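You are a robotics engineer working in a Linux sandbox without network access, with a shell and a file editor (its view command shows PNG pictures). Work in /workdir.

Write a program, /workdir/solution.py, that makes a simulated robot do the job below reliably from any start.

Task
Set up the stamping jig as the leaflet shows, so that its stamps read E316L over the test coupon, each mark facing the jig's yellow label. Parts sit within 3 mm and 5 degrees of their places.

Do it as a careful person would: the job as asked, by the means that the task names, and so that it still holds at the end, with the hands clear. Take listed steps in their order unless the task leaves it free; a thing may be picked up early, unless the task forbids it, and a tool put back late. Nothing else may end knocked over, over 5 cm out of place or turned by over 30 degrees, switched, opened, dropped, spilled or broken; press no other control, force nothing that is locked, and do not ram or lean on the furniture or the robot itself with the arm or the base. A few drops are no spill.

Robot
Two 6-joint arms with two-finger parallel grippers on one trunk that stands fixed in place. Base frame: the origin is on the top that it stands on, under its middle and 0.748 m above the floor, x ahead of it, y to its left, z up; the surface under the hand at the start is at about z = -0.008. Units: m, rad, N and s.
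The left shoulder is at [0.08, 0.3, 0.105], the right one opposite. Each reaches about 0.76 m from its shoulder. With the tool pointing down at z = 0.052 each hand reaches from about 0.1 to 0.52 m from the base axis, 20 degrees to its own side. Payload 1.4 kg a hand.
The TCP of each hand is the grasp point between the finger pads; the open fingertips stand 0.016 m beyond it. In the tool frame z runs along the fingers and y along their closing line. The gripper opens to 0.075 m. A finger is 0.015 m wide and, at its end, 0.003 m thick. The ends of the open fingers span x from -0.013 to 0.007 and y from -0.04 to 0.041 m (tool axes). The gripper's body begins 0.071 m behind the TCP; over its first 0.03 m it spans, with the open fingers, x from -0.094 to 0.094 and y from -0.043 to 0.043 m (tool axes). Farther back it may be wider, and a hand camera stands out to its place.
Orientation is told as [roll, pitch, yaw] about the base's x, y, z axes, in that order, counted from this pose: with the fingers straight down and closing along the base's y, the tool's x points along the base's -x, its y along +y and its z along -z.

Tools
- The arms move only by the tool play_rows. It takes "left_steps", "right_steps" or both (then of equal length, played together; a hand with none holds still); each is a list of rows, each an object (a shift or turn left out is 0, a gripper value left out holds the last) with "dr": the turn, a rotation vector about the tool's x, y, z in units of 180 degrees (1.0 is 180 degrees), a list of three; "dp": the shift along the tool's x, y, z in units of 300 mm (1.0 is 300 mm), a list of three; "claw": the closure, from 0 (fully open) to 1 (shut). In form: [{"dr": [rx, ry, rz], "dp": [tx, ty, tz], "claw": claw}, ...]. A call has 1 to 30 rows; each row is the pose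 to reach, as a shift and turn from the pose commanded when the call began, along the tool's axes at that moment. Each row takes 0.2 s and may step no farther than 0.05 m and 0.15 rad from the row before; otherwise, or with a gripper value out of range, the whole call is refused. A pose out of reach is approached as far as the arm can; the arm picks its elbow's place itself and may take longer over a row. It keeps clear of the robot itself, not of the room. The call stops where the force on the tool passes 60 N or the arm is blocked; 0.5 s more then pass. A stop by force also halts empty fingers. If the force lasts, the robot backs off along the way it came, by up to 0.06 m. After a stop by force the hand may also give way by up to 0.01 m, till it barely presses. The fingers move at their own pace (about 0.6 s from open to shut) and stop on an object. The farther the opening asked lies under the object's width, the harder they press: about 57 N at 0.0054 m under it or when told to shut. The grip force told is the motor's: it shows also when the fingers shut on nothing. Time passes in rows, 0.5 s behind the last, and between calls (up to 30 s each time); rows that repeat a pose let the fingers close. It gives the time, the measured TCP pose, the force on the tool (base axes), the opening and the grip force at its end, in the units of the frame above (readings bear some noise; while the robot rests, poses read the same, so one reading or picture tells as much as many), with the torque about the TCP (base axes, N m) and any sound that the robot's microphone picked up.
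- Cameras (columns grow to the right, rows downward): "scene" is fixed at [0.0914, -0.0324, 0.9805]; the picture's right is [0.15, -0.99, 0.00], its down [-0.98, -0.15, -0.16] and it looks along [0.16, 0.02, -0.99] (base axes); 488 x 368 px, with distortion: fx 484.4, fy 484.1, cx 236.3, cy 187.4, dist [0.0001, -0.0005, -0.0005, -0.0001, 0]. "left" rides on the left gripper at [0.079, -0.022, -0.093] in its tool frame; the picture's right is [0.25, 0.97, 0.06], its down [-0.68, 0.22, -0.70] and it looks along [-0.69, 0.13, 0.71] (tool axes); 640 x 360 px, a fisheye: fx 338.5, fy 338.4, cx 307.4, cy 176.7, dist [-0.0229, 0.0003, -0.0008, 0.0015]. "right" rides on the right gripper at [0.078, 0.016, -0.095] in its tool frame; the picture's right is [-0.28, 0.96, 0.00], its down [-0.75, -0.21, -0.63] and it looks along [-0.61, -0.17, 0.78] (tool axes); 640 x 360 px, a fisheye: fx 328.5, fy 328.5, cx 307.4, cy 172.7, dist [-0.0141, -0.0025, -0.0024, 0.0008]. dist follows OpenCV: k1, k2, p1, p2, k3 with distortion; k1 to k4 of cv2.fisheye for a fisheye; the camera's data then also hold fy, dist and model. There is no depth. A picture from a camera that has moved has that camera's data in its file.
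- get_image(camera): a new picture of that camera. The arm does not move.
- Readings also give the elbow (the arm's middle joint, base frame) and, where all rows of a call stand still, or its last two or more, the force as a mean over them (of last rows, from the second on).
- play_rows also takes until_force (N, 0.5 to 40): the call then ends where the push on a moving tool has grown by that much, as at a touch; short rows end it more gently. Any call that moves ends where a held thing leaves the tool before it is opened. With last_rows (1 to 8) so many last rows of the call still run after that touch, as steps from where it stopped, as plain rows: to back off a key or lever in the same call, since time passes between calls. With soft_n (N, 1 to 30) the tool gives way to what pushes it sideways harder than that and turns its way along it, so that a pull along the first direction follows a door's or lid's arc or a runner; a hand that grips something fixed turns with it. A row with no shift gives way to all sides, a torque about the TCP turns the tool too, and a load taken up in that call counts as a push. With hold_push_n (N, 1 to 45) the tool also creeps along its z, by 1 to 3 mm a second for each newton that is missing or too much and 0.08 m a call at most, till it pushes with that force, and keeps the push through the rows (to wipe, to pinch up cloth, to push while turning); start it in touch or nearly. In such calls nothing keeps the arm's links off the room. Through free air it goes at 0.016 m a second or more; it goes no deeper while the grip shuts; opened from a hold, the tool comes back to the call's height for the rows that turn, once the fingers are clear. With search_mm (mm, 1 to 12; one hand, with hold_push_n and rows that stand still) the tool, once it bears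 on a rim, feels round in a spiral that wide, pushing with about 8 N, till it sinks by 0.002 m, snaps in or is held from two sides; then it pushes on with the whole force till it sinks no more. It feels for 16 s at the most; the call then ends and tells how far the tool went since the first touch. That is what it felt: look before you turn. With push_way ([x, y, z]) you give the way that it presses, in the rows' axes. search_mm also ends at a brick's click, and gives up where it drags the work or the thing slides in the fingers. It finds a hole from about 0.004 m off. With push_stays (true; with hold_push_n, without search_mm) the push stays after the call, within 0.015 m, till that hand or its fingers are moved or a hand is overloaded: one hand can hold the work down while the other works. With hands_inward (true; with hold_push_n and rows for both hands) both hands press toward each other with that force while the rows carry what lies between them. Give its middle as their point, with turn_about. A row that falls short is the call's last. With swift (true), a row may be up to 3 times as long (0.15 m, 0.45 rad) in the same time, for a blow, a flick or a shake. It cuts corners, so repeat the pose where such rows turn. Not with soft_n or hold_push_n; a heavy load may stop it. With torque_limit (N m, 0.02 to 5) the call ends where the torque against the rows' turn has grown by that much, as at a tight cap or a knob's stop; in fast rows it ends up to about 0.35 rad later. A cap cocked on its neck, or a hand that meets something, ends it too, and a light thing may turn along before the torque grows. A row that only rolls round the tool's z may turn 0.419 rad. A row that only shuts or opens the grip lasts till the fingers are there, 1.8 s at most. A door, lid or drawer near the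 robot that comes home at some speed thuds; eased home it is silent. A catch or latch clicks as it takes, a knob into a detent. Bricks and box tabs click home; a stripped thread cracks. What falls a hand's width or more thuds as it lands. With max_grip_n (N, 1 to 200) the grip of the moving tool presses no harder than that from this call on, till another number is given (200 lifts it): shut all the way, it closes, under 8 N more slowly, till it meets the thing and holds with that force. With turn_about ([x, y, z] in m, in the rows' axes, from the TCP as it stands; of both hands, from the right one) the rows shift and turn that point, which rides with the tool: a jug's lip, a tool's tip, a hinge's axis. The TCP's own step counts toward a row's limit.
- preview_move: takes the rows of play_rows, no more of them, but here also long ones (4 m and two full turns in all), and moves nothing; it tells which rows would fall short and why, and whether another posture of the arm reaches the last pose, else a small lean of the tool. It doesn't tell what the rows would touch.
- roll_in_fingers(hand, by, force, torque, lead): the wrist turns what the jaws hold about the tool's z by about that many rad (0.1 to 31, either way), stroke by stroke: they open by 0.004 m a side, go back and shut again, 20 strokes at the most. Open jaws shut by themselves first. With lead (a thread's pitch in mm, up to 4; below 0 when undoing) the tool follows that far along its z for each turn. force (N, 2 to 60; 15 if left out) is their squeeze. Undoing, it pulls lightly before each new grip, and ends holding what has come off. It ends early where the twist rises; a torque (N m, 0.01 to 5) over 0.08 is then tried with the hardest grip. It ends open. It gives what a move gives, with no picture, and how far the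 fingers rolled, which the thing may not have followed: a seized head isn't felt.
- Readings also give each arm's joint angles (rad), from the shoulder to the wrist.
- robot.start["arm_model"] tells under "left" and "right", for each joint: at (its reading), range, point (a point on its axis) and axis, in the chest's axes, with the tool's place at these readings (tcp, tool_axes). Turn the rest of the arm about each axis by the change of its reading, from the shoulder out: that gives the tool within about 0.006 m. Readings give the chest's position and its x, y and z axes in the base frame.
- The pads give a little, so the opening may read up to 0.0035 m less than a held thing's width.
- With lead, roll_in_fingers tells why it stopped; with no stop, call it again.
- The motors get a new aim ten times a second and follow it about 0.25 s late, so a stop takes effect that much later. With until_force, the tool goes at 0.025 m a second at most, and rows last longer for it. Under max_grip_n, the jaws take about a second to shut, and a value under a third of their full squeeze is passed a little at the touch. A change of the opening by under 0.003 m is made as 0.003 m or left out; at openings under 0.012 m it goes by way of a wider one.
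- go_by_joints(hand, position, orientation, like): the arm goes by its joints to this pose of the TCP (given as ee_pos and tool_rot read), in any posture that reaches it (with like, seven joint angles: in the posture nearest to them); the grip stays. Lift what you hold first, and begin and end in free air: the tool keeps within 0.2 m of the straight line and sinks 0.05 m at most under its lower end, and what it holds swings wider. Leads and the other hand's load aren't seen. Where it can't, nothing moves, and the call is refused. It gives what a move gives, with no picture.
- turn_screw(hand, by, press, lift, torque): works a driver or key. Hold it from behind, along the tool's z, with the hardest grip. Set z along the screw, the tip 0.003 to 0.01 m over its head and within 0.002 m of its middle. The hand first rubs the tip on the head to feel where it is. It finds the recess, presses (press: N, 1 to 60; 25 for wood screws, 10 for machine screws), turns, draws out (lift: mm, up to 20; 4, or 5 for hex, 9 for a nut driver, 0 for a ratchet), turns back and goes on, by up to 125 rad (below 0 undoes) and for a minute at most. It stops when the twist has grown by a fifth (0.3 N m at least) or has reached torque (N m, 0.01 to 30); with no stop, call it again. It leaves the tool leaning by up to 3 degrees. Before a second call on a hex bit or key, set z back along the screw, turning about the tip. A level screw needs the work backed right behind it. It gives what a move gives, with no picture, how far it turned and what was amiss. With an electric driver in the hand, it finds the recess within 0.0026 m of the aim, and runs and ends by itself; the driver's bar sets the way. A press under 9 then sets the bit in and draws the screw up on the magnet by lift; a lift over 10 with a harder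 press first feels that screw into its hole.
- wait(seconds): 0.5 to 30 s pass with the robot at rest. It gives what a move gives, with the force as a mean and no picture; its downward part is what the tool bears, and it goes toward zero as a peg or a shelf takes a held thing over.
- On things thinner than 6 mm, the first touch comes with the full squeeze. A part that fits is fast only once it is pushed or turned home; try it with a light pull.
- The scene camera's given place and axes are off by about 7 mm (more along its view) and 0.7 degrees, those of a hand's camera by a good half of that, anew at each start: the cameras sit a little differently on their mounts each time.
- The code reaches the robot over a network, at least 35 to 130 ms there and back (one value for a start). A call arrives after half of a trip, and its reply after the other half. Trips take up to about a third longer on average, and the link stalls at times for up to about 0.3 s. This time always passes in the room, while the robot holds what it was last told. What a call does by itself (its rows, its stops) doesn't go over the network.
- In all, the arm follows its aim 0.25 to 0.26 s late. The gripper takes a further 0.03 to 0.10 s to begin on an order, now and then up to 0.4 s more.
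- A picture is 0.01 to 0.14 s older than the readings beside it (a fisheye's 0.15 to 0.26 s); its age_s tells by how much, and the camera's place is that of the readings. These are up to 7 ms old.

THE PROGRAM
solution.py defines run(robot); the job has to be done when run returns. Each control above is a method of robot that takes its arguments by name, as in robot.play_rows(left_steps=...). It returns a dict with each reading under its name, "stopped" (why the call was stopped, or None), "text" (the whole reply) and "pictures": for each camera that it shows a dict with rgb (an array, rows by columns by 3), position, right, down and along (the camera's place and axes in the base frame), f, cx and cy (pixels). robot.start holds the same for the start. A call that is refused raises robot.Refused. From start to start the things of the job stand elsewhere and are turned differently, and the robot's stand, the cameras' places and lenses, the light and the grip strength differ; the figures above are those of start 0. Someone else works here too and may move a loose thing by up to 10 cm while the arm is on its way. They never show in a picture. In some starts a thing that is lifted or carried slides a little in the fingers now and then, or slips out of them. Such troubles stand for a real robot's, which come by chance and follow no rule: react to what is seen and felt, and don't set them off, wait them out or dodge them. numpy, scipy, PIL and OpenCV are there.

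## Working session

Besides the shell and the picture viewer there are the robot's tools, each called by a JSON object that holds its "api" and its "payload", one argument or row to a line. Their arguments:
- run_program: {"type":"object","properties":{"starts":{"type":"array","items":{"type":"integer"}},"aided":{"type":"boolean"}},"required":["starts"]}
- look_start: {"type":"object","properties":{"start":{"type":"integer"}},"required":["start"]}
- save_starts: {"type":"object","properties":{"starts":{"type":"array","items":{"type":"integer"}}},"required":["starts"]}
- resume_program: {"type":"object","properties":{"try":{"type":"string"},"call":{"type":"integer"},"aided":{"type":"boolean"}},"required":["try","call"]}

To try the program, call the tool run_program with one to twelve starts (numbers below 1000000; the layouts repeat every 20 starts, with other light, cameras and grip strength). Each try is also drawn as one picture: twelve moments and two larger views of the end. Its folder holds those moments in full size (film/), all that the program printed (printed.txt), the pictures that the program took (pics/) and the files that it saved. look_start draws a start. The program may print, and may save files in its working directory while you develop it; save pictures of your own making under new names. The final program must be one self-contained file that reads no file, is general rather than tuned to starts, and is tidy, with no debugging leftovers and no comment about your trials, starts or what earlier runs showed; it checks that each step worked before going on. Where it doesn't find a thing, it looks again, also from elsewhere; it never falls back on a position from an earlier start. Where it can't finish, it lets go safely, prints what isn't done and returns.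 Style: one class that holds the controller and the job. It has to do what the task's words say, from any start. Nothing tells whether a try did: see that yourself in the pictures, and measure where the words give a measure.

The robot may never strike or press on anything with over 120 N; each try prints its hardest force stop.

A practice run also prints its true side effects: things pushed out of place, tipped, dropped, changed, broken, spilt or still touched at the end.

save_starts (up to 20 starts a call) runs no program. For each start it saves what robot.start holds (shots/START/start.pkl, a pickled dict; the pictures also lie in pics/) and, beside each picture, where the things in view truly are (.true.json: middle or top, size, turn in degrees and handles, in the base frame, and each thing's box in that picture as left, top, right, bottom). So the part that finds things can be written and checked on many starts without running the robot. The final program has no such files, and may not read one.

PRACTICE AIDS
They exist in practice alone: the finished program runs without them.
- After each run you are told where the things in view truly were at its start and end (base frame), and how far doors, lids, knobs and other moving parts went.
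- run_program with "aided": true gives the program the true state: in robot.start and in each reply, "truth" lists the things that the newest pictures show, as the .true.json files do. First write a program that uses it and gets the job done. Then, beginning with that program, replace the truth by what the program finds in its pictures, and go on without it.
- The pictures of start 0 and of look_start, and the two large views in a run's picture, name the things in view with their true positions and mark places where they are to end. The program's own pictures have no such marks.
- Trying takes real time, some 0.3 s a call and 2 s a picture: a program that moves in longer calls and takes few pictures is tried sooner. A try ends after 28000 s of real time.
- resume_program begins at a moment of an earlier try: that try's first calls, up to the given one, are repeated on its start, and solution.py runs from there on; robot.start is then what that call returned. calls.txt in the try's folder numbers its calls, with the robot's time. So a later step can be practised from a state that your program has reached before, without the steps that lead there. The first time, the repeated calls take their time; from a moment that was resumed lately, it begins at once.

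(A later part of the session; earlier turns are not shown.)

```bash
cd /workdir && ls && wc -l src/* && cat build.sh && cat x_drop.py && cat devwrap.py
```

```text
build.sh
bundle.py
devwrap.py
ed.py
errfit.py
explib.py
feas.py
fing.py
fing2.py
fitall.py
kin.py
kinpart.py
lg.sh
lib.py
models0.py
mon.py
mont.py
ov.py
pics
runs
shots
showfit.py
solution.py
src
start0
t1.py
t2.py
t3.py
t4.py
t5.py
t6.py
t7.py
t8.py
tab.py
tfind.py
tmount.py
tmp
tplan.py
tr.py
vis.py
x_drop.py
  113 src/a_geom.py
  168 src/b_shapes.py
  168 src/c_fit.py
  129 src/d_find.py
   51 src/e_marks.py
  118 src/f_arm.py
  792 src/g_job.py
 1539 total
#!/bin/sh
# build.sh [final | extra.py]
cd /workdir; cat src/*.py > solution.py; [ "$1" = final ] || cat devwrap.py $1 >> solution.py; python3 -c "import solution"
MAXCALLS=260
def _drop(j,st,arm,rng):
    a,b=j.tool(arm),j.seat_pose(j.holes[0]) if j.bar.socket else j.jig.pose
    share=rng.uniform(.15,1); p=a[:3,3]*(1-share)+b[:3,3]*share
    T=j.look_pose(arm,np.r_[p[:2],j.table+150],yaw_of(a@DOWN))
    j.follow(arm,j.way_up(arm,arm.angles)); q=angles_for(arm,frame(np.r_[(p-T[:3,3])[:2],0])@T)
    if leeway(arm,q)<.03: q=angles_for(arm,T)
    q0=arm.angles; n=max(2,int(abs(q-q0).sum()/.09)); path=list(np.linspace(q0,q,n+1)[1:])
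    if path[:-2]: j.follow(arm,path[:-2])
    j.unload(arm); j.follow(arm,path[-2:],claw=.6); st.pose=j.tool(arm)@st.held; st.found=False
def _main(j):
    j.prepare(); rng=np.random.default_rng(int(j.jig.pose[0,3]*100)); first=True
    for st in [s for s in j.stamps if s.goal]:
      try:
        m=j.plan(st,[st.socket]); arm=m.arm; j.pick(st,arm,m.grasp)
        if first:
            first=False
            T=level(np.r_[(j.jig.pose[:2,3]+j.block.pose[:2,3])/2,j.table+215],0)@DOWN@about(PAD,(0,-1.0,0))
            j.log('tilt room',j.freedom(arm,T)); j.travel(arm,T); j.see_load(j.take_view(arm),arm)
            for f in (8,4,2,1):
                j.play(arm,[arm.aim]*6,claw=1,max_grip_n=f); j.log('relax',f,j.last[arm.hand+'_grasp_force'],arm.opening); j.grip(arm,0)
                j.see_load(j.take_view(arm),arm,swing=60); j.log('lean',math.acos(j.pose(st)[2,2])/DEG,apply(inv(st.held),PAD))
        _drop(j,st,arm,rng)
      except RuntimeError as e: j.log('!!',e)
      if st.socket: continue
      j.log('DROPPED',st.name,st.pose[:3,3])
      for v in j.look_around(arm,np.r_[st.pose[:2,3],j.table+25]): j.log('VIEW',st.name)


# ======== practice logging (not part of the final program)
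import pickle as _pk, time as _tm, traceback as _tb, builtins as _b
np.set_printoptions(suppress=True, linewidth=220, precision=1)
MAXCALLS=750
class _Dev(StampingJigJob):
    def __init__(s, robot):
        s.f=open('log.txt','w'); s.n=0; s.depth=0; s.fits=[]; s.nv=None; s.t0=_tm.process_time(); s.truth={}; s.scores=[]; s.quiet=False; s.states={}; s.plays=[]
        outer=s
        class P:
            start=robot.start; Refused=robot.Refused
            def __getattr__(p,k):
                def call(**kw):
                    if outer.n>=MAXCALLS: raise SystemExit('call cap')
                    try: r=getattr(robot,k)(**kw)
                    except robot.Refused as e: outer.log('!!REFUSED',k,e); raise
                    outer.n+=1
                    if r.get('stopped') or 'as far as' in r['text']: outer.log('!!STOP',k,(r['stopped'] or r['text'][r['text'].find('chest axes'):][60:400]).replace('\n',' | ')[:200])
                    for l in r['text'].split('\n'):
                        if 'sound' in l or 'heard' in l: outer.log('!!SOUND',l)
                    for t in r.get('truth') or []: outer.truth[t['name']]=t
                    if 'clock' in r: outer.last=r
                    return r
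                return call
        super().__init__(P())
    def log(s,*a): _b.print(f'{s.n:4d}'+' '*(1+s.depth),*a,file=s.f,flush=True)
    def take_picture(s,c):
        p=super().take_picture(c); s.nv=f'{s.n:03d}_{c}'; p['id']=s.nv; return p
    def take_view(s,arm):
        v=super().take_view(arm); s.states[s.n]=dict(camera=v.camera,screens=v.screens,hand=v.hand,table=s.table,scale=s.scale,truth=dict(s.truth),
            things=[(t.name,s.root(t).found,s.pose(t) if s.root(t).pose is not None else None,t.socket and t.socket.name,t.seat,t.mark) for t in s.things]); return v
    def fit(s,view,things,pose,prior,least=TRACKED,**k):
        f=super().fit(view,things,pose,prior,-9,**k)
        s.scores.append(round(float(f.score),2) if f else None)
        if f: s.fits.append((view.picture['id'],things[0].name,[(t.name,s.pose_in(things[0],t)) for t in things],s.scale,f.seen,f.score,inv(view.camera)@pose,s.screens(view,things).astype('f4'),view.camera))
        return f if f and f.score>least else None
    def d(s,a,b):
        e=untwist(inv(a)@b); return np.r_[e[:3],e[3:]/DEG]
    def see_loose(s,view,thing,*a,**k):
        b=thing.pose; s.scores=[]; s.quiet=True
        try: super().see_loose(view,thing,*a,**k)
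        finally: s.quiet=False; s.log('see' if thing.found else '!!see',thing.name,s.scores[0],s.scores[1:] and max(x or 0 for x in s.scores[1:]) or '',s.d(b,thing.pose))
    def see_seated(s,view,thing,maybe_high=False):
        s.scores=[]; r=super().see_seated(view,thing,maybe_high)
        if 'from' not in thing.name: s.log('seat' if r else '?seat',thing.name,*s.scores,s.d(thing.socket.seat,thing.seat),'CHECK' if maybe_high else '')
        return r
    def see_load(s,view,arm,**k):
        p=arm.load; b=p.held; s.scores=[]; r=super().see_load(view,arm,**k); s.log('load' if r else '?load',s.scores,s.d(np.eye(4),p.held@inv(b)),'foot',(p.held-b)[:3,3],'open',round(arm.opening,1)); return r
    def recognise(s,view,thing,**k):
        if s.quiet: return super().recognise(view,thing,**k)
        s.scores=[]; f=super().recognise(view,thing,**k); s.log('recognise',thing.name,s.scores,f and s.d(np.eye(4),f.pose)); return f
    def settle(s,arm,goal,carried,tol):
        n=s.n; b=s.d(goal,s.tool(arm)@carried); r=super().settle(arm,goal,carried,tol); s.log('settle',r,s.n-n,b,'->',s.d(goal,s.tool(arm)@carried),'droop',(arm.droop*1000).round(),(arm.friction*1000).round()); return r
    def insert(s,part,socket): s.sock=socket; return super().insert(part,socket)
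    def lower(s,arm,h):
        p=arm.load; g=s.seat_pose(s.sock); b=s.d(g,s.pose(p)); super().lower(arm,h); e=s.d(g,s.pose(p))
        s.log('LOWER','in' if e[2]<.4*s.sock.depth else 'BLOCKED',p.name,b,'->',e,'F',s.last[arm.hand+'_contact_force'][2])
    def turn_in_row(s,st):
        s.quiet=True
        try: return super().turn_in_row(st)
        finally: s.quiet=False
    def plan(s,part,*a):
        t=_tm.process_time(); m=super().plan(part,*a)
        if not s.quiet: s.log('plan',part.name,m and (m.arm.hand,round(float(m.cost),1),m.socket.name,int(m.quarter),'tilt',round(math.asin(m.grasp[2,0])/DEG),'k',round(yaw_of(m.grasp@DOWN)/QUARTER)),round(_tm.process_time()-t,1))
        return m
    def survey(s,arm,*a):
        r=super().survey(arm,*a); s.log('calib',round(s.table,1),round(s.scale,3),arm.offsets/DEG); return r
    def finish_log(s):
        for t in s.stamps:
            if t.mark is not None: e=t.evidence/max(t.evidence.max(),1e-9); s.log(t.name,t.socket and t.socket.name,(e[t.mark]*100).round(),round(np.delete(e,t.mark,0).max(),2))
        s.log('cpu',round(_tm.process_time()-s.t0)); _pk.dump(s.fits,open('fits.pkl','wb')); _pk.dump(s.states,open('states.pkl','wb'))
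def _wrap(name):
    def m(s,*a,**k):
        s.log(name.upper(),*[x.name for x in a if hasattr(x,'name')]); s.depth+=1
        try: return getattr(StampingJigJob,name)(s,*a,**k)
        finally: s.depth-=1
    if hasattr(StampingJigJob,name): setattr(_Dev,name,m)
for _n in('pick','put','locate','check_seat','put_back','find_stamp','hang','inspect'): _wrap(_n)
def _main(j): j.run()
def run(robot):
    global print
    j=_Dev(robot)
    def print(*a): j.log('!!PRINT',*a)
    try: _main(j)
    except Exception as e: j.log(_tb.format_exc()); _b.print('CRASH',repr(e))
    finally: j.finish_log()
```

```bash
cd /workdir && cat src/a_geom.py src/b_shapes.py
```

```text
"""Sets up the stamping jig: coupon into the pocket, guide bar onto the pins, stamps E316L.

The parts are found by colour, then measured by fitting their edges in the hand cameras'
pictures. The same fits calibrate the arms, whose readings are off by some degrees.
Lengths are in millimetres, angles in radians, poses are 4 x 4 matrices.
"""
import contextlib
import itertools
import math
from types import SimpleNamespace as Record

import cv2
import numpy as np
from scipy.optimize import least_squares, linear_sum_assignment
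from scipy.spatial import ConvexHull
from scipy.spatial.transform import Rotation

DEG = math.pi / 180
QUARTER = math.pi / 2
HANDS = ("left", "right")
UP = np.array([0.0, 0.0, 1.0])


# ---------------------------------------------------------------- geometry

def frame(place=(0, 0, 0), axes=None):
    pose = np.eye(4)
    pose[:3, 3] = place
    if axes is not None:
        pose[:3, :3] = axes
    return pose


def turn(vector):
    return cv2.Rodrigues(np.asarray(vector, float))[0]


def level(place, yaw=0.0):
    return frame(place, turn([0, 0, yaw]))


def yaw_of(pose):
    return math.atan2(pose[1, 0], pose[0, 0])


def twist(step):
    """The pose for a shift and a rotation vector, given as six numbers."""
    return frame(step[:3], turn(step[3:]))


def untwist(pose):
    vector = Rotation.from_matrix(pose[..., :3, :3]).as_rotvec()
    return np.concatenate([pose[..., :3, 3], vector], -1)


def inv(pose):
    return np.linalg.inv(pose)


def apply(pose, points):
    return np.asarray(points, float) @ pose[:3, :3].T + pose[:3, 3]


def about(point, vector):
    """A turn about an axis through the point."""
    return frame(point, turn(vector)) @ frame(-np.asarray(point, float))


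def lifted(pose, height):
    return frame(UP * height) @ pose


def sized(pose, scale):
    """The pose with its shift scaled."""
    return pose * frame([scale] * 3, np.ones((3, 3)))


def norm(vectors):
    return np.linalg.norm(vectors, axis=-1)


def is_near(pose, other, distance, degrees):
    step = untwist(inv(pose) @ other)
    return norm(step[:3]) < distance and norm(step[3:]) < degrees * DEG


def project(picture, points):
    """Pixels of points that are given in the camera's frame."""
    x, y, z = points[..., 0], points[..., 1], points[..., 2]
    k = picture.get("dist", np.zeros(5))
    if picture.get("model") == "fisheye":
        radius = np.hypot(x, y) + 1e-9
        angle = np.arctan2(radius, z)
        gain = angle * np.polyval([k[3], k[2], k[1], k[0], 1], angle ** 2) / radius
        u, v = x * gain, y * gain
    else:
        x, y = x / np.maximum(z, 1), y / np.maximum(z, 1)
        square = x * x + y * y
        gain = np.polyval([k[4], k[1], k[0], 1], square)
        u = x * gain + 2 * k[2] * x * y + k[3] * (square + 2 * x * x)
        v = y * gain + 2 * k[3] * x * y + k[2] * (square + 2 * y * y)
    return np.stack([picture["f"] * u + picture["cx"],
                     picture.get("fy", picture["f"]) * v + picture["cy"]], -1)


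def told_pose(metres, axes):
    return frame(np.array(metres) * 1000, Rotation.from_matrix(np.array(axes).T).as_matrix())


def told_camera(picture):
    return told_pose(picture["position"], [picture[key] for key in ("right", "down", "along")])


# ---------------------------------------------------------------- shapes
# A shape has edges, upright round pins and rims (the outline of a plain face), all cut into short
# pieces, and convex solids that hide what is behind them. Its twins are poses that look alike.
# Its greys are points of bare steel, its warms are points on the label or the wood around.
# The parts are given at nominal size; their common scale is measured.

JIG_TOP, PAD_TOP, PIN_TOP, PIN_X = 28.0, 38.0, 65.0, 67.0
COUPON_SIZE = (110.0, 30.0, 10.0)
BAR_SIZE = (158.0, 30.0, 20.0)
STAMP_SIZE = (12.0, 12.0, 80.0)
SHANK = 36.2
BLOCK_TOP, SLOT_FLOOR = 30.0, 4.0
SLOTS = [(45.0 * (i - 1.5), y) for y in (-35.0, 35.0) for i in range(4)]
HOLES = [(20.0 * (i - 2), 0.0) for i in range(5)]
HALF_TURN = level((0, 0, 0), math.pi)


def loop(points):
    return [(points[i - 1], points[i]) for i in range(len(points))]


def rectangle(x0, x1, y0, y1, z):
    return loop([(x0, y0, z), (x1, y0, z), (x1, y1, z), (x0, y1, z)])


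def square(x, y, z, half):
    return rectangle(x - half, x + half, y - half, y + half, z)


def circle(x, y, z, radius, sides=8):
    radius /= math.cos(math.pi / sides)
    angles = (np.arange(sides) + 0.5) * 2 * math.pi / sides
    return loop([(x + radius * math.cos(a), y + radius * math.sin(a), z) for a in angles])


def box_edges(low, high):
    (x0, y0, z0), (x1, y1, z1) = low, high
    posts = [((x, y, z0), (x, y, z1)) for x in (x0, x1) for y in (y0, y1)]
    return rectangle(x0, x1, y0, y1, z0) + rectangle(x0, x1, y0, y1, z1) + posts


def corners(low, high):
    return np.array(list(itertools.product(*zip(low, high))), float)


def solid(points):
    """The six faces of a convex solid, each as outward normal and offset."""
    faces = ConvexHull(points).equations
    return faces[np.unique(faces.round(4), axis=0, return_index=True)[1]]


def pieces(edges, length=7.0):
    cut = [np.zeros((0, 2, 3))]
    for a, b in np.array(edges, float).reshape(-1, 2, 3):
        points = np.linspace(a, b, max(1, round(norm(b - a) / length)) + 1)
        cut.append(np.stack([points[:-1], points[1:]], 1))
    return np.concatenate(cut)


def shape(edges, boxes, pins=(), rims=(), twins=(), greys=(), warms=(), length=7.0):
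    return Record(edges=pieces(edges, length), pins=pieces(pins), rims=pieces(rims, length),
                  solids=np.array([solid(corners(*box)) for box in boxes]).reshape(-1, 6, 4),
                  twins=twins, greys=np.reshape(greys, (-1, 3)), warms=np.reshape(warms, (-1, 3)))


def outline(form):
    return np.concatenate([form.edges, form.pins, form.rims])[:, 0]


def placed(form, pose=np.eye(4), scale=1.0):
    return Record(edges=apply(pose, form.edges * scale), pins=apply(pose, form.pins * scale),
                  rims=apply(pose, form.rims * scale),
                  solids=form.solids * [1, 1, 1, scale] @ inv(pose))


def joined(forms):
    return Record(**{key: np.concatenate([getattr(form, key) for form in forms])
                     for key in ("edges", "pins", "rims", "solids")})


def jig_shape():
    """Origin under the middle, x along the pins, the yellow label toward -y."""
    boxes = [((-79.0, -39.7, 4.0), (79.0, 39.7, JIG_TOP))]
    for end in (-1, 1):
        boxes.append(((end * 56.0, -23.7, JIG_TOP), (end * 80.1, 23.7, 37.8)))
        boxes += [((end * 43.9, side * 16.1, JIG_TOP), (end * 56.0, side * 23.7, 37.6))
                  for side in (-1, 1)]
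    edges = [edge for box in boxes for edge in box_edges(*box)]
    edges += rectangle(-35.3, 35.3, -37.8, -24.2, JIG_TOP)
    edges += loop([(x, -39.7, z) for x, z in ((-60.5, 4.4), (60.5, 4.4), (60.5, 23), (-60.5, 23))])
    for x in (-PIN_X, PIN_X):
        edges += circle(x, 0, 64.8, 2.6, 6)
        boxes.append(((x - 2.6, -2.6, PAD_TOP), (x + 2.6, 2.6, 64.0)))
    return shape(edges, boxes, [((x, 0, 39), (x, 0, 62)) for x in (-PIN_X, PIN_X)],
                 twins=[HALF_TURN], greys=[(x, 31, JIG_TOP) for x in range(-32, 33, 4)],
                 warms=[(x, -31, JIG_TOP) for x in range(-32, 33, 4)])


def bar_shape():
    low, high = (-78.7, -14.85, 0.3), (78.7, 14.85, 20.0)
    edges = box_edges(low, high) + circle(-PIN_X, 0, 19.4, 3.7) + circle(PIN_X, 0, 19.4, 3.7)
    edges += [edge for x, y in HOLES for edge in square(x, y, 19.45, 6.2)]
    return shape(edges, [(low, (*high[:2], 19.3))], twins=[frame((x, 0, 0)) for x in (-20, 20)])


def block_shape():
    box = (-95.0, -65.0, 1.3), (95.0, 65.0, BLOCK_TOP)
    slots = [edge for x, y in SLOTS for edge in square(x, y, BLOCK_TOP, 7.5)]
    return shape(box_edges(*box) + slots, [box],
                 twins=[frame((x, y, 0)) for x, y in ((-45, 0), (45, 0), (0, -70), (0, 70))])


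def coupon_shape():
    box = (-54.9, -14.9, 0.2), (54.9, 14.9, 9.9)
    return shape([], [box], rims=rectangle(-54.9, 54.9, -14.9, 14.9, 9.9), length=4.0,
                 greys=[(x, 0, 10) for x in range(-48, 49, 8)],
                 warms=[(x, y, -3) for x in range(-48, 49, 8) for y in (-25, 25)])


def stamp_shape():
    """Origin under the foot; the side with the mark faces -y."""
    box = (-5.87, -5.87, 0.0), (5.87, 5.87, 79.7)
    return shape(box_edges(*box) + square(0, 0, SHANK, 5.87), [box], length=4.0)


JIG, BAR, BLOCK = jig_shape(), bar_shape(), block_shape()
COUPON, STAMP = coupon_shape(), stamp_shape()
WRIST = solid(corners((-94, -45, -130), (105, 45, -68)))   # with the camera, in the tool's frame


def finger_outline(opening, eye):
    """The fingers' edges that stand out against the background, in the tool's frame."""
    points = np.array([(6.53, -0.06, 13.78), (6.53, 2.7, 13.78), (6.62, 7.45, -13.15),
                       (6.61, 19.52, -42), (7.21, 2.56, -42), (-6.89, -0.06, 12.53),
                       (-53.04, 2.56, -40)]) + [0, opening / 2, 0]
    edges = []
    for side in (-1, 1):
        tip, outer, knee, shoulder, root, back, heel = points * [1, side, 1]
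        edges += [(tip, outer), (outer, knee), (knee, shoulder)]
        sees_pad = side * eye[1] < opening / 2 + 3.5
        edges += [(tip, back), (back, heel)] if sees_pad else [(tip, root)]
    return shape(edges, [], length=2.5)


def gripper_solids(opening, margin):
    """The fingers and the gripper's body in the tool's frame, grown by the margin."""
    def section(z, outer, side):
        inner = 0.047 * (13.8 - z)
        return [(x, side * (opening / 2 + y), z)
                for x in (6.6, -6.0 - 0.875 * (13.8 - z)) for y in (inner, outer)]

    solids = [solid(corners((-94, -66, -80), (9, 66, -58)))]
    for side in (-1, 1):
        solids.append(solid(section(13.8, 2.7, side) + section(-13.2, 7.5, side)))
        solids.append(solid(section(-13.2, 7.5, side) + section(-62.0, 28.0, side)))
    return np.array(solids) - [0, 0, 0, margin]


def hidden(points, eye, solids):
    """For each point, whether a solid lies between it and the eye."""
    outside = np.einsum("pk,sfk->psf", points, solids[..., :3]) + solids[..., 3] + 0.15
    rate = solids[..., :3] @ eye + solids[..., 3] + 0.15 - outside
    crossing = -outside / np.where(abs(rate) < 1e-9, 1e-9, rate)
    enter = np.where(rate < 0, crossing, 0).max(2, initial=0)
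    leave = np.where(rate >= 0, crossing, 1).min(2, initial=1)
    return (enter < leave).any(1)
```

```bash
cd /workdir && cat src/c_fit.py src/d_find.py
```

```text
# ---------------------------------------------------------------- fitting shapes to pictures

CHANCE = 0.22       # the score that a shape gets from clutter alone
WIDEST_REACH = 36   # pixels


def make_view(picture, camera):
    """A picture with its camera's pose, its brightness and two colour differences."""
    rgb = cv2.GaussianBlur(picture["rgb"].astype(np.float32), (0, 0), 0.7)
    mix = np.array([[1 / 3, 1 / 3, 1 / 3], [1, -1, 0], [0.5, 0.5, -1]], np.float32)
    return Record(picture=picture, camera=camera, rgb=rgb, tones=rgb @ mix.T, slopes=None,
                  hand=None, screens=np.zeros((0, 6, 4)))


def sample(image, pixels, how=cv2.INTER_LINEAR):
    rows = pixels.reshape(-1, pixels.shape[-2], 2).astype(np.float32)
    values = cv2.remap(image, rows, None, how, borderMode=cv2.BORDER_REPLICATE)
    return values.reshape(pixels.shape[:-1] + image.shape[2:])


def in_picture(picture, pixels, margin=3):
    height, width = picture["rgb"].shape[:2]
    return ((pixels > margin) & (pixels < [width - 1 - margin, height - 1 - margin])).all(-1)


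def colours_at(view, points, screens):
    """The colours at those of the points, given in the camera's frame, that can be seen."""
    pixels = project(view.picture, points)
    keep = in_picture(view.picture, pixels) & ~hidden(points, np.zeros(3), screens)
    columns, rows = pixels[keep].round().astype(int).T
    return view.rgb[rows, columns]


def visible_edges(view, form, seen, screens):
    """The pieces that the camera can see: middles, pixels, pixel spans and which are rims.

    seen is the shape's pose in the camera's frame, screens are other solids in that frame.
    """
    eye = inv(seen)[:3, 3]
    across = np.cross(UP, eye - form.pins)
    across *= 3.75 / norm(across)[..., None]
    edges = np.concatenate([form.rims, form.edges, form.pins + across, form.pins - across])
    middles = edges.mean(1)
    ends = project(view.picture, apply(seen, edges))
    pixels, spans = project(view.picture, apply(seen, middles)), ends[:, 1] - ends[:, 0]
    keep = in_picture(view.picture, pixels) & (norm(spans) > 1.5)
    keep[keep] = ~hidden(middles[keep], eye, np.concatenate([form.solids, screens @ seen]))
    return middles[keep], pixels[keep], spans[keep], np.flatnonzero(keep) < len(form.rims)


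def edges_nearby(view, pixels, spans, rims, reach):
    """Across each piece: the normal, and offsets and strengths of the four clearest edges."""
    normals = spans[:, ::-1] * [-1, 1] / norm(spans)[:, None]
    steps = np.arange(-reach - 1 - 24 * rims.any(), reach + 1.01, 0.5)
    grid = (pixels[:, None, None] + normals[:, None, None] * steps[:, None]
            + spans[:, None, None] * np.linspace(-0.3, 0.3, 5)[:, None, None])
    tones = sample(view.tones, grid, cv2.INTER_CUBIC).mean(1)
    slope = norm(tones[:, 2:] - tones[:, :-2]) * 140 / (tones[:, 1:-1, 0] + 40)
    before, here, after, steps = slope[:, :-2], slope[:, 1:-1], slope[:, 2:], steps[2:-2]
    peaks = np.where((here > before) & (here >= after) & (here > 2), here, 0)
    on_face = rims[:, None] & (steps > -reach - 2 * norm(spans)[:, None])
    farther_in = np.pad(np.maximum.accumulate(peaks * on_face, 1), ((0, 0), (5, 0)))[:, :-5]
    strengths = (steps > -reach - 0.1) * peaks / (peaks + 6) / (1 + (farther_in / 10) ** 4)
    offsets = steps + 0.25 * (before - after) / np.minimum(before - 2 * here + after, -1e-6)
    best = np.argsort(-strengths, 1)[:, :4]
    return normals, np.take_along_axis(offsets, best, 1), np.take_along_axis(strengths, best, 1)


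def spread(place, angle, pivot=(0, 0, 0), axes=None):
    """How firmly a pose is known: the information matrix for these deviations (mm, degrees)."""
    axes = np.eye(3) if axes is None else axes
    change = np.zeros((6, 6))
    change[:3, :3] = change[3:, 3:] = axes.T
    change[:3, 3:] = axes.T @ np.cross(np.eye(3), np.asarray(pivot, float)).T
    change /= np.r_[np.ones(3) * place, np.ones(3) * angle * DEG][:, None]
    return change.T @ change


def fit_edges(view, form, seen, expected, prior, screens, reaches=(10, 6, 4, 3)):
    """Refines a pose in the camera's frame so that the shape's edges lie on the picture's."""
    nudges = np.array([0.01] * 3 + [1e-4] * 3)
    for reach in reaches:
        middles, start, spans, rims = visible_edges(view, form, seen, screens)
        if len(middles) < 10:
            return None
        normals, offsets, strengths = edges_nearby(view, start, spans, rims, reach)
        moved = np.stack([middles] + [apply(twist(step), middles) for step in np.diag(nudges)])
        for width in np.geomspace(0.6 * reach, max(0.7, reach / 6), 4):
            across = ((project(view.picture, apply(seen, moved)) - start) * normals).sum(-1)
            slopes = (across[1:] - across[0]).T / nudges
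            misses = offsets - across[0][:, None]
            weights = strengths / (1 + (misses / width) ** 2) ** 2
            chosen = np.arange(len(middles)), weights.argmax(1)
            weights, misses = weights[chosen], misses[chosen]
            firmness = slopes.T @ (slopes * weights[:, None]) / width ** 2
            pull = slopes.T @ (weights * misses) / width ** 2
            pull -= prior @ untwist(inv(expected) @ seen)
            seen = seen @ twist(np.linalg.solve(firmness + prior, pull))
    away = untwist(inv(expected) @ seen)
    support = weights.sum() - 0.25 * away @ prior @ away
    return Record(seen=seen, pose=view.camera @ seen, firmness=firmness,
                  score=support / (len(weights) + 8), merit=support - CHANCE * len(weights))


def best_of(fits):
    return max(filter(None, fits), key=lambda fit: fit.merit, default=None)


def slope_maps(view):
    """For eight directions, how clearly an edge of that direction passes near each pixel."""
    if view.slopes is None:
        right, down = cv2.Sobel(view.tones, -1, 1, 0) / 8, cv2.Sobel(view.tones, -1, 0, 1) / 8
        gain = 140 / (view.tones[..., 0] + 40)
        sizes = [norm(down * math.cos(a) - right * math.sin(a)) * gain
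                 for a in np.arange(8) * math.pi / 8]
        view.slopes = []
        for i in range(8):
            power = np.maximum(0, sizes[i] - 1.5 * sizes[i - 4]) ** 2
            clear = cv2.dilate(power / (power + 36), np.ones((3, 3)))
            clear = cv2.GaussianBlur(clear, (0, 0), 1.5)
            view.slopes.append(np.pad(clear, WIDEST_REACH, constant_values=0.2))
    return view.slopes


def likely_shifts(view, form, seen, screens, reach):
    """Scored poses that shift the shape's picture, by up to reach pixels, onto edges."""
    middles, pixels, spans, _ = visible_edges(view, form, seen, screens)
    if len(middles) == 0:
        return []
    ways = np.round(np.arctan2(spans[:, 1], spans[:, 0]) / math.pi * 8).astype(int) % 8
    votes = np.zeros((2 * reach + 1, 2 * reach + 1), np.float32)
    for way, clear in enumerate(slope_maps(view)):
        for x, y in pixels[ways == way].round().astype(int) + WIDEST_REACH - reach:
            votes += clear[y:y + 2 * reach + 1, x:x + 2 * reach + 1]
    rows, columns = np.nonzero(votes == cv2.dilate(votes, np.ones((7, 7))))
    middle = apply(seen, middles.mean(0))
    turned = project(view.picture, middle + 1e-4 * np.cross(np.eye(3), middle))
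    to_turn = np.linalg.pinv((turned - project(view.picture, middle)).T / 1e-4)
    return [(votes[rows[i], columns[i]] / (len(pixels) + 8),
             frame(axes=turn(to_turn @ [columns[i] - reach, rows[i] - reach])) @ seen)
            for i in np.argsort(-votes[rows, columns])[:3]]


def match(view, form, pose, prior, screens, reach=12, variants=(np.zeros(6),), tries=3):
    """The best fit of a shape near a pose in the room, or None if too little is in view."""
    expected = inv(view.camera) @ pose
    starts = [start for step in variants
              for start in likely_shifts(view, form, expected @ twist(step), screens, reach)]
    starts = [expected] + [seen for _, seen in sorted(starts, key=lambda s: -s[0])[:tries]]
    return best_of(fit_edges(view, form, seen, expected, prior, screens) for seen in starts)


def fit_mount(picture, opening, mount):
    """Fits the fingers' outline to find the camera's pose in the tool's frame."""
    dark = np.minimum(picture["rgb"].max(2), 130)
    view = make_view({**picture, "rgb": np.dstack([dark] * 3)}, mount)
    fingers = finger_outline(opening, mount[:3, 3])
    variants = [np.r_[mount[:3, :3] @ step, 0, 0, 0]
                for step in itertools.product((-5, 0, 5), (-5, 0, 5), (-10, -5, 0, 5, 10))]
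    prior = spread((3.5, 3.5, 6), 0.3, mount[:3, 3], mount[:3, :3])
    rough = match(view, fingers, np.eye(4), prior, view.screens, 10, variants, tries=8)
    if rough is None:
        return None
    fingers = finger_outline(opening, inv(rough.seen)[:3, 3])
    return fit_edges(make_view(picture, mount), fingers, rough.seen, inv(mount), prior,
                     view.screens, reaches=(4, 3, 2))


# ---------------------------------------------------------------- finding things by colour

CELL = 2.5
BENCH = np.stack(np.meshgrid(np.arange(20, 620, CELL), np.arange(-540, 560, CELL),
                             indexing="ij"), -1)


def from_above(view, height):
    """The picture laid on a level plane: logarithms of its colours, and where it is known."""
    points = apply(inv(view.camera), np.dstack([BENCH, np.full(BENCH.shape[:2], height)]))
    pixels = project(view.picture, points)
    known = in_picture(view.picture, pixels)
    if view.hand:
        known &= norm(points) < 3.3 * (view.camera[2, 3] - height)
        known[known] = ~hidden(points[known], np.zeros(3), view.screens)
    rgb = cv2.GaussianBlur(view.rgb, (0, 0), 1.0) if view.hand else view.rgb
    return np.log(sample(rgb, pixels) + 10), known.astype(np.float32)


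def best_places(known, score, symmetry, height, count=4):
    """The level poses at which score(probe) peaks, best first.

    probe(map, points) gives the map's mean and deviation at these points of the thing,
    for every place of the thing at once, and NaN where too few of them are in view.
    """
    rows, columns = np.nonzero(known)
    if len(rows) == 0:
        return []
    window = np.s_[rows.min():rows.max() + 1, columns.min():columns.max() + 1]
    (height_n, width_n), rim = known[window].shape, 48
    best, yaws = np.zeros((2, height_n, width_n), np.float32)
    padded = {}

    def probe(values, points):
        if id(values) not in padded:
            powers = np.stack([known[window] * values[window] ** n for n in range(3)])
            padded[id(values)] = np.pad(powers, ((0, 0), (rim, rim), (rim, rim)))
        cells = (np.array(points) @ turn([0, 0, yaw])[:2, :2].T / CELL).round().astype(int) + rim
        n, total, squares = sum(padded[id(values)][:, i:i + height_n, j:j + width_n]
                                for i, j in cells)
        n = np.where(n >= 0.5 * len(points), n, np.nan)
        return total / n, np.sqrt(np.maximum(squares / n - (total / n) ** 2, 0))

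    for yaw in np.arange(0, 360 / symmetry, 6) * DEG:
        scores = np.nan_to_num(score(probe))
        yaws[scores > best] = yaw
        best = np.maximum(best, scores)
    rows, columns = np.nonzero((best == cv2.dilate(best, np.ones((15, 15)))) & (best > 0))
    order = np.argsort(-best[rows, columns])[:count]
    return [Record(score=best[i, j], pose=level([*BENCH[window][i, j], height], yaws[i, j]))
            for i, j in zip(rows[order], columns[order])]


def grid(xs, ys):
    return list(itertools.product(xs, ys))


def spot_jig(view, foot, scale):
    """A grey slab on the wooden top, with a yellow label along one side."""
    logs, known = from_above(view, foot + JIG_TOP * scale)
    warm = np.clip(logs[..., 0] - logs[..., 2], -0.3, 0.7)
    yellow = np.clip(logs[..., :2].min(-1) - logs[..., 2], -0.3, 0.6)
    label = np.array(grid((-26, -13, 0, 13, 26), (-31,))) * scale
    slab = np.array(grid((-64, -48, 48, 64), (-29,)) + grid((-30, -10, 10, 30), (-18,))
                    + grid((-64, -32, 0, 32, 64), (29,))) * scale
    around = np.array(grid((-60, -20, 20, 60), (-62, 62)) + grid((-102, 102), (-20, 20))) * scale

    def score(probe):
        on_label, on_slab = probe(yellow, label), probe(yellow, slab)
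        inside, outside = probe(warm, slab), probe(warm, around)
        marked = on_label[0] - on_slab[0] - on_label[1] - 2 * on_slab[1]
        apart = outside[0] - inside[0] - 2 * inside[1]
        return np.maximum(marked, 0) * np.sqrt(np.maximum(apart, 0))

    return best_places(known, score, 1, foot)


def spot_coupon(view, foot, scale):
    """A plain grey strip with warmer colours all round."""
    logs, known = from_above(view, foot + COUPON_SIZE[2] * scale)
    warm = np.clip(logs[..., 0] - logs[..., 2], -0.2, 0.7)
    strip = np.array(grid((-40, -20, 0, 20, 40), (-6, 6))) * scale
    sides = [np.array(grid((-44, -22, 0, 22, 44), (y,))) * scale for y in (-27, 27)]
    ends = np.array(grid((-70, 70), (-8, 0, 8))) * scale

    def score(probe):
        inside = probe(warm, strip)
        around = [probe(warm, points) for points in sides + [ends]]
        lowest = np.min([mean - 0.5 * deviation for mean, deviation in around], 0)
        return lowest - inside[0] - 2 * inside[1]

    return best_places(known, score, 2, foot)


def spot_bar(view, foot, scale):
    """A row of five dark holes in an orange strip."""
    logs, known = from_above(view, foot + BAR_SIZE[2] * scale)
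    bright, warm = logs[..., 0], np.clip(logs[..., 0] - logs[..., 2], 0, 0.8)
    holes = np.array(HOLES) * scale
    webs = np.array(grid((-53, -30, -10, 10, 30, 53), (0,))) * scale
    rims = np.array(grid((-40, -20, 0, 20, 40), (-10.5, 10.5))) * scale

    def score(probe):
        dark, web, rim = (probe(bright, points) for points in (holes, webs, rims))
        deep = np.minimum(web[0] - 0.4 * web[1], rim[0] - 0.4 * rim[1]) - dark[0] - 0.6 * dark[1]
        return np.maximum(deep, 0) * probe(warm, rims)[0] ** 2

    return best_places(known, score, 2, foot)


def spot_block(view, foot, scale):
    """Two rows of four posts whose colours differ from the wood around them."""
    logs, known = from_above(view, foot + 66 * scale)
    hues = logs[..., :2] - logs[..., 1:]
    hues[known == 0] = np.median(hues[known > 0], 0) if known.any() else 0
    coded = np.clip(hues * 80 + 128, 0, 255).astype(np.uint8)
    wood = (np.dstack([cv2.medianBlur(coded[..., i].copy(), 25) for i in range(2)]) - 128.0) / 80
    odd = (np.tanh(norm(hues - wood) / 0.4) ** 2).astype(np.float32)
    posts = cv2.blur(cv2.dilate(odd * (wood.sum(-1) > 0.12), np.ones((4, 4))), (4, 4), anchor=(1, 1))
    slots = np.array(SLOTS) * scale
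    between = np.array(grid((-45, 0, 45), (-35, 0, 35)) + grid((-67, -22, 22, 67), (0,))) * scale

    def score(probe):
        on_posts = probe(posts, slots)
        return on_posts[0] - 0.5 * on_posts[1] - 0.8 * probe(odd, between)[0]

    return best_places(known, score, 2, foot)
```

```bash
cd /workdir && cat src/e_marks.py src/f_arm.py
```

```text
# ---------------------------------------------------------------- reading the stamps

TEXT = "E316L"
# For each mark: the stamp's paint, light (1) or dark (-1) ink, and the pen's way on the top face.
MARKS = {
    "E": ((175, 70, 65), 1, [(3, 4), (-2.7, 4), (-2.7, 0), (2.5, 0), (-2.7, 0), (-2.7, -4),
                             (3.2, -4)]),
    "3": ((70, 110, 175), 1, [(-2.4, 2.7), (-1.2, 4), (1.2, 4), (2.3, 2.3), (1.5, 0.7), (-0.3, 0.1),
                              (1.7, -0.5), (2.5, -2.2), (1.4, -4), (-1.3, -4), (-2.5, -2.6)]),
    "1": ((185, 165, 50), -1, [(-2.3, 2.5), (0.4, 4.1), (0.4, -4.1), (-2.4, -4.1), (2.7, -4.1)]),
    "6": ((75, 135, 80), 1, [(2.2, 3), (1.1, 4.1), (-1.1, 3.8), (-2.4, 1.3), (-2.4, -2), (-1.1, -4),
                             (1.3, -4), (2.5, -1.8), (1.6, 0.4), (-0.4, 0.6), (-2.3, -0.8)]),
    "L": ((215, 215, 210), -1, [(-2.4, 4), (-2.4, -4), (2.9, -4)]),
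    "7": ((220, 130, 65), -1, [(-2.6, 4.1), (2.6, 4.1), (0.4, 0.4), (-0.5, -2), (-0.7, -4)]),
    "8": ((190, 125, 145), -1, [(0, 0.1), (-2.2, 1.5), (-1.8, 3.6), (0, 4.2), (1.8, 3.6), (2.2, 1.5),
                                (0, 0.1), (-2.4, -1.2), (-2, -3.5), (0, -4.2), (2, -3.5),
                                (2.4, -1.2), (0, 0.1)]),
    "0": ((105, 70, 135), 1, [(0, 4.2), (1.7, 3.3), (2.4, 0), (1.7, -3.3), (0, -4.2), (-1.7, -3.3),
                              (-2.4, 0), (-1.7, 3.3), (0, 4.2)]),
}


def draw_mark(ink, stroke):
    """A mark as seen from above, three pixels to the millimetre."""
    canvas = np.zeros((124, 124), np.float32)
    cv2.polylines(canvas, [np.int32(np.array(stroke) * [12, -12] + 62)], False, ink, 19)
    return cv2.resize(cv2.GaussianBlur(canvas, (0, 0), 5), (31, 31), interpolation=cv2.INTER_AREA)


def tint(rgb):
    logs = np.log(np.asarray(rgb, float) + 10)
    return logs - logs.mean()


def read_mark(view, seen, scale):
    """How well a stamp's top matches each mark (rows) in each quarter turn (columns)."""
    x, y = np.meshgrid(np.arange(-19, 20) / 3, np.arange(19, -20, -1) / 3)
    top = np.dstack([x, y, np.full(x.shape, STAMP_SIZE[2] - 0.3)]) * scale
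    face = sample(view.picture["rgb"], project(view.picture, apply(seen, top)), cv2.INTER_CUBIC)
    grey, inner = face.mean(2, dtype=np.float32), face[5:-5, 5:-5].reshape(-1, 3)
    scores = []
    for paint, ink, stroke in MARKS.values():
        painted = inner[np.argsort(ink * inner.mean(1))[:len(inner) // 3]]
        off_colour = norm(tint(np.median(painted, 0)) - tint(paint))
        mark = draw_mark(ink, stroke)
        scores.append([cv2.matchTemplate(grey, np.rot90(mark, quarter).copy(),
                                         cv2.TM_CCOEFF_NORMED).max() - 0.3 * off_colour
                       for quarter in range(4)])
    return np.array(scores)


# ---------------------------------------------------------------- the arms
# Six joints move: base, shoulder, elbow, wrist pitch, wrist yaw and roll.

JOINTS = [0, 1, 3, 4, 5, 6]
WIDE_OPEN = 75.0
SQUARE_POSTURE = np.array([0, 0, QUARTER, QUARTER, QUARTER, 0])
FRICTION = np.array([4.5, 8.0, 7.0, 5.0, 7.0, 6.0]) / 1000   # how far a joint trails its aim
SCATTER = np.array([2.0, 2.5, 2.0, 1.5, 1.5, 2.0]) / 1000    # by how much it misses a small step
BACKLASH = np.array([0.2, 0.05, 0.03, 0.02, 0.04, 0.1]) * DEG
LINK_LOADS = np.array([30.6, 18.5, 13.7]) / 1000             # N m for each mm that a link leans
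GIVE = np.array([0.07, 0.22, 0.4]) * DEG                     # unmeasured bend for each N m


def link_moves(screws, turns):
    """How each link moves when the joints turn by so much; the turns may be stacked."""
    moves = [np.eye(4)]
    for screw, angle in zip(screws, np.moveaxis(turns, -1, 0)[..., None, None]):
        moves.append(moves[-1] @ (np.eye(4) + np.sin(angle) * screw
                                  + (1 - np.cos(angle)) * screw @ screw))
    return np.array(moves[1:])


def make_arm(start, hand):
    """An arm's model, restated for the posture in which its links are square to each other."""
    model = start["arm_model"][hand]
    at, limits, points, axes = (np.array(model[key])[JOINTS]
                                for key in ("at", "range", "point", "axis"))
    points, axes = points * 1000, axes / norm(axes)[:, None]
    screws = np.zeros((6, 4, 4))
    screws[:, :3, :3] = np.cross(np.eye(3), axes[:, None])
    screws[:, :3, 3] = np.cross(points, axes)
    moves = told_pose(start["chest position"], start["chest axes"]) @ link_moves(
        screws, SQUARE_POSTURE - at)
    limits[2, 0] = max(limits[2, 0], 0.6)   # never stretch the elbow right out
    return Record(hand=hand, limits=limits, screws=moves @ screws @ inv(moves),
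                  points=np.array([apply(*pair) for pair in zip(moves, points)]),
                  signs=np.sign(np.einsum("jab,jb->j", moves[:, :3, :3], axes)),
                  home=moves[-1] @ told_pose(model["tcp"], model["tool_axes"]),
                  angles=at, aim=at, aim_known=False, offsets=np.zeros(6), slack=np.zeros(6),
                  friction=FRICTION, lead=np.zeros(6), droop=np.zeros(6), parked=False,
                  lens=start["pictures"][hand], mount=None, opening=WIDE_OPEN, load=None)


def read_tool(arm, angles):
    """The tool's pose as the robot reckons it from these angles."""
    return link_moves(arm.screws, np.asarray(angles) - SQUARE_POSTURE)[-1] @ arm.home


def sag(arm, angles):
    pitches = np.cumsum((angles - SQUARE_POSTURE)[..., 1:4], -1)
    spans = np.diff(arm.points[[1, 2, 3, 5]], axis=0)
    leans = spans[:, 0] * np.cos(pitches) + spans[:, 2] * np.sin(pitches)
    return (leans * LINK_LOADS) @ np.tril(np.ones((3, 3))) * GIVE @ np.eye(6)[1:4]


def true_tool(arm, angles):
    return read_tool(arm, angles + arm.offsets + sag(arm, angles))


def angles_for(arm, tool):
    """The readings at which the tool truly has this pose; past the limits if out of reach."""
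    base, shoulder, elbow, wrist, yaw_point, roll_point = arm.points
    crossing = np.r_[roll_point[:2], yaw_point[2]]
    move = tool @ inv(arm.home)
    target = apply(move, crossing) - base
    bearing = math.atan2(target[1], target[0])
    rest = turn([0, 0, -bearing]) @ move[:3, :3]
    pitch, yaw = math.atan2(rest[0, 2], rest[2, 2]), -math.asin(np.clip(rest[1, 2], -1, 1))
    reach = (turn([0, 0, -bearing]) @ target + base - shoulder
             + turn([0, pitch, 0]) @ (wrist - crossing))[::2]
    upper, fore = norm((elbow - shoulder)[::2]), norm((wrist - elbow)[::2])
    bend = math.acos(np.clip((reach @ reach - upper ** 2 - fore ** 2) / (2 * upper * fore), -1, 1))
    lift = math.atan2(*reach) - math.atan2(fore * math.sin(bend), upper + fore * math.cos(bend))
    bend -= math.atan2(*(wrist - elbow)[::2])
    turns = [bearing, lift, bend, pitch - lift - bend, yaw, math.atan2(rest[1, 0], rest[1, 1])]
    angles = SQUARE_POSTURE + arm.signs * turns - arm.offsets
    return angles - sag(arm, angles - sag(arm, angles))


def leeway(arm, angles):
    """How far the nearest joint is from its limit."""
    return np.minimum(angles - arm.limits[:, 0], arm.limits[:, 1] - angles).min()


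def calibrate(arms, sightings, table, scale):
    """Sets the arms' joint offsets from sightings of level things; gives table height and scale.

    Sightings with the same key show one thing at one place.
    """
    keys = list(dict.fromkeys(s.key for s in sightings))
    latest = {s.key: [*s.pose[:2, 3], yaw_of(s.pose)] for s in sightings}
    arm_noise = inv(spread(0.6, 0.2))
    groups = []
    for number, arm in enumerate(arms):
        rows = [(s.angles + sag(arm, s.angles), keys.index(s.key), s.seen,
                 np.linalg.cholesky(inv(inv(s.firmness) + arm_noise)))
                for s in sightings if s.arm is arm]
        if rows:
            groups.append((number, arm, *map(np.array, zip(*rows))))

    def misfits(values):
        offsets, (height, size), places = values[:12].reshape(2, 6), values[12:14], values[14:]
        poses = np.array([level((x, y, height), yaw) for x, y, yaw in places.reshape(-1, 3)])
        parts = [offsets / (np.array([1.5, 1.5, 2, 2, 2, 4.5]) * DEG), height / 8, (size - 1) / 0.05]
        for number, arm, angles, which, seen, weights in groups:
            cameras = read_tool(arm, angles + offsets[number]) @ arm.mount
            errors = untwist(inv(cameras @ sized(seen, size)) @ poses[which])
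            errors = np.einsum("na,nab->nb", errors, weights)
            parts.append(errors / (1 + norm(errors)[:, None] ** 2 / 16) ** 0.25)
        return np.concatenate([np.ravel(part) for part in parts])

    start = np.concatenate([arm.offsets for arm in arms] + [[table, scale]] + list(latest.values()))
    values = least_squares(misfits, start, x_scale="jac", ftol=1e-4, max_nfev=25).x
    for arm, offsets in zip(arms, values[:12].reshape(2, 6)):
        arm.offsets = offsets
    return values[12], values[13]
```

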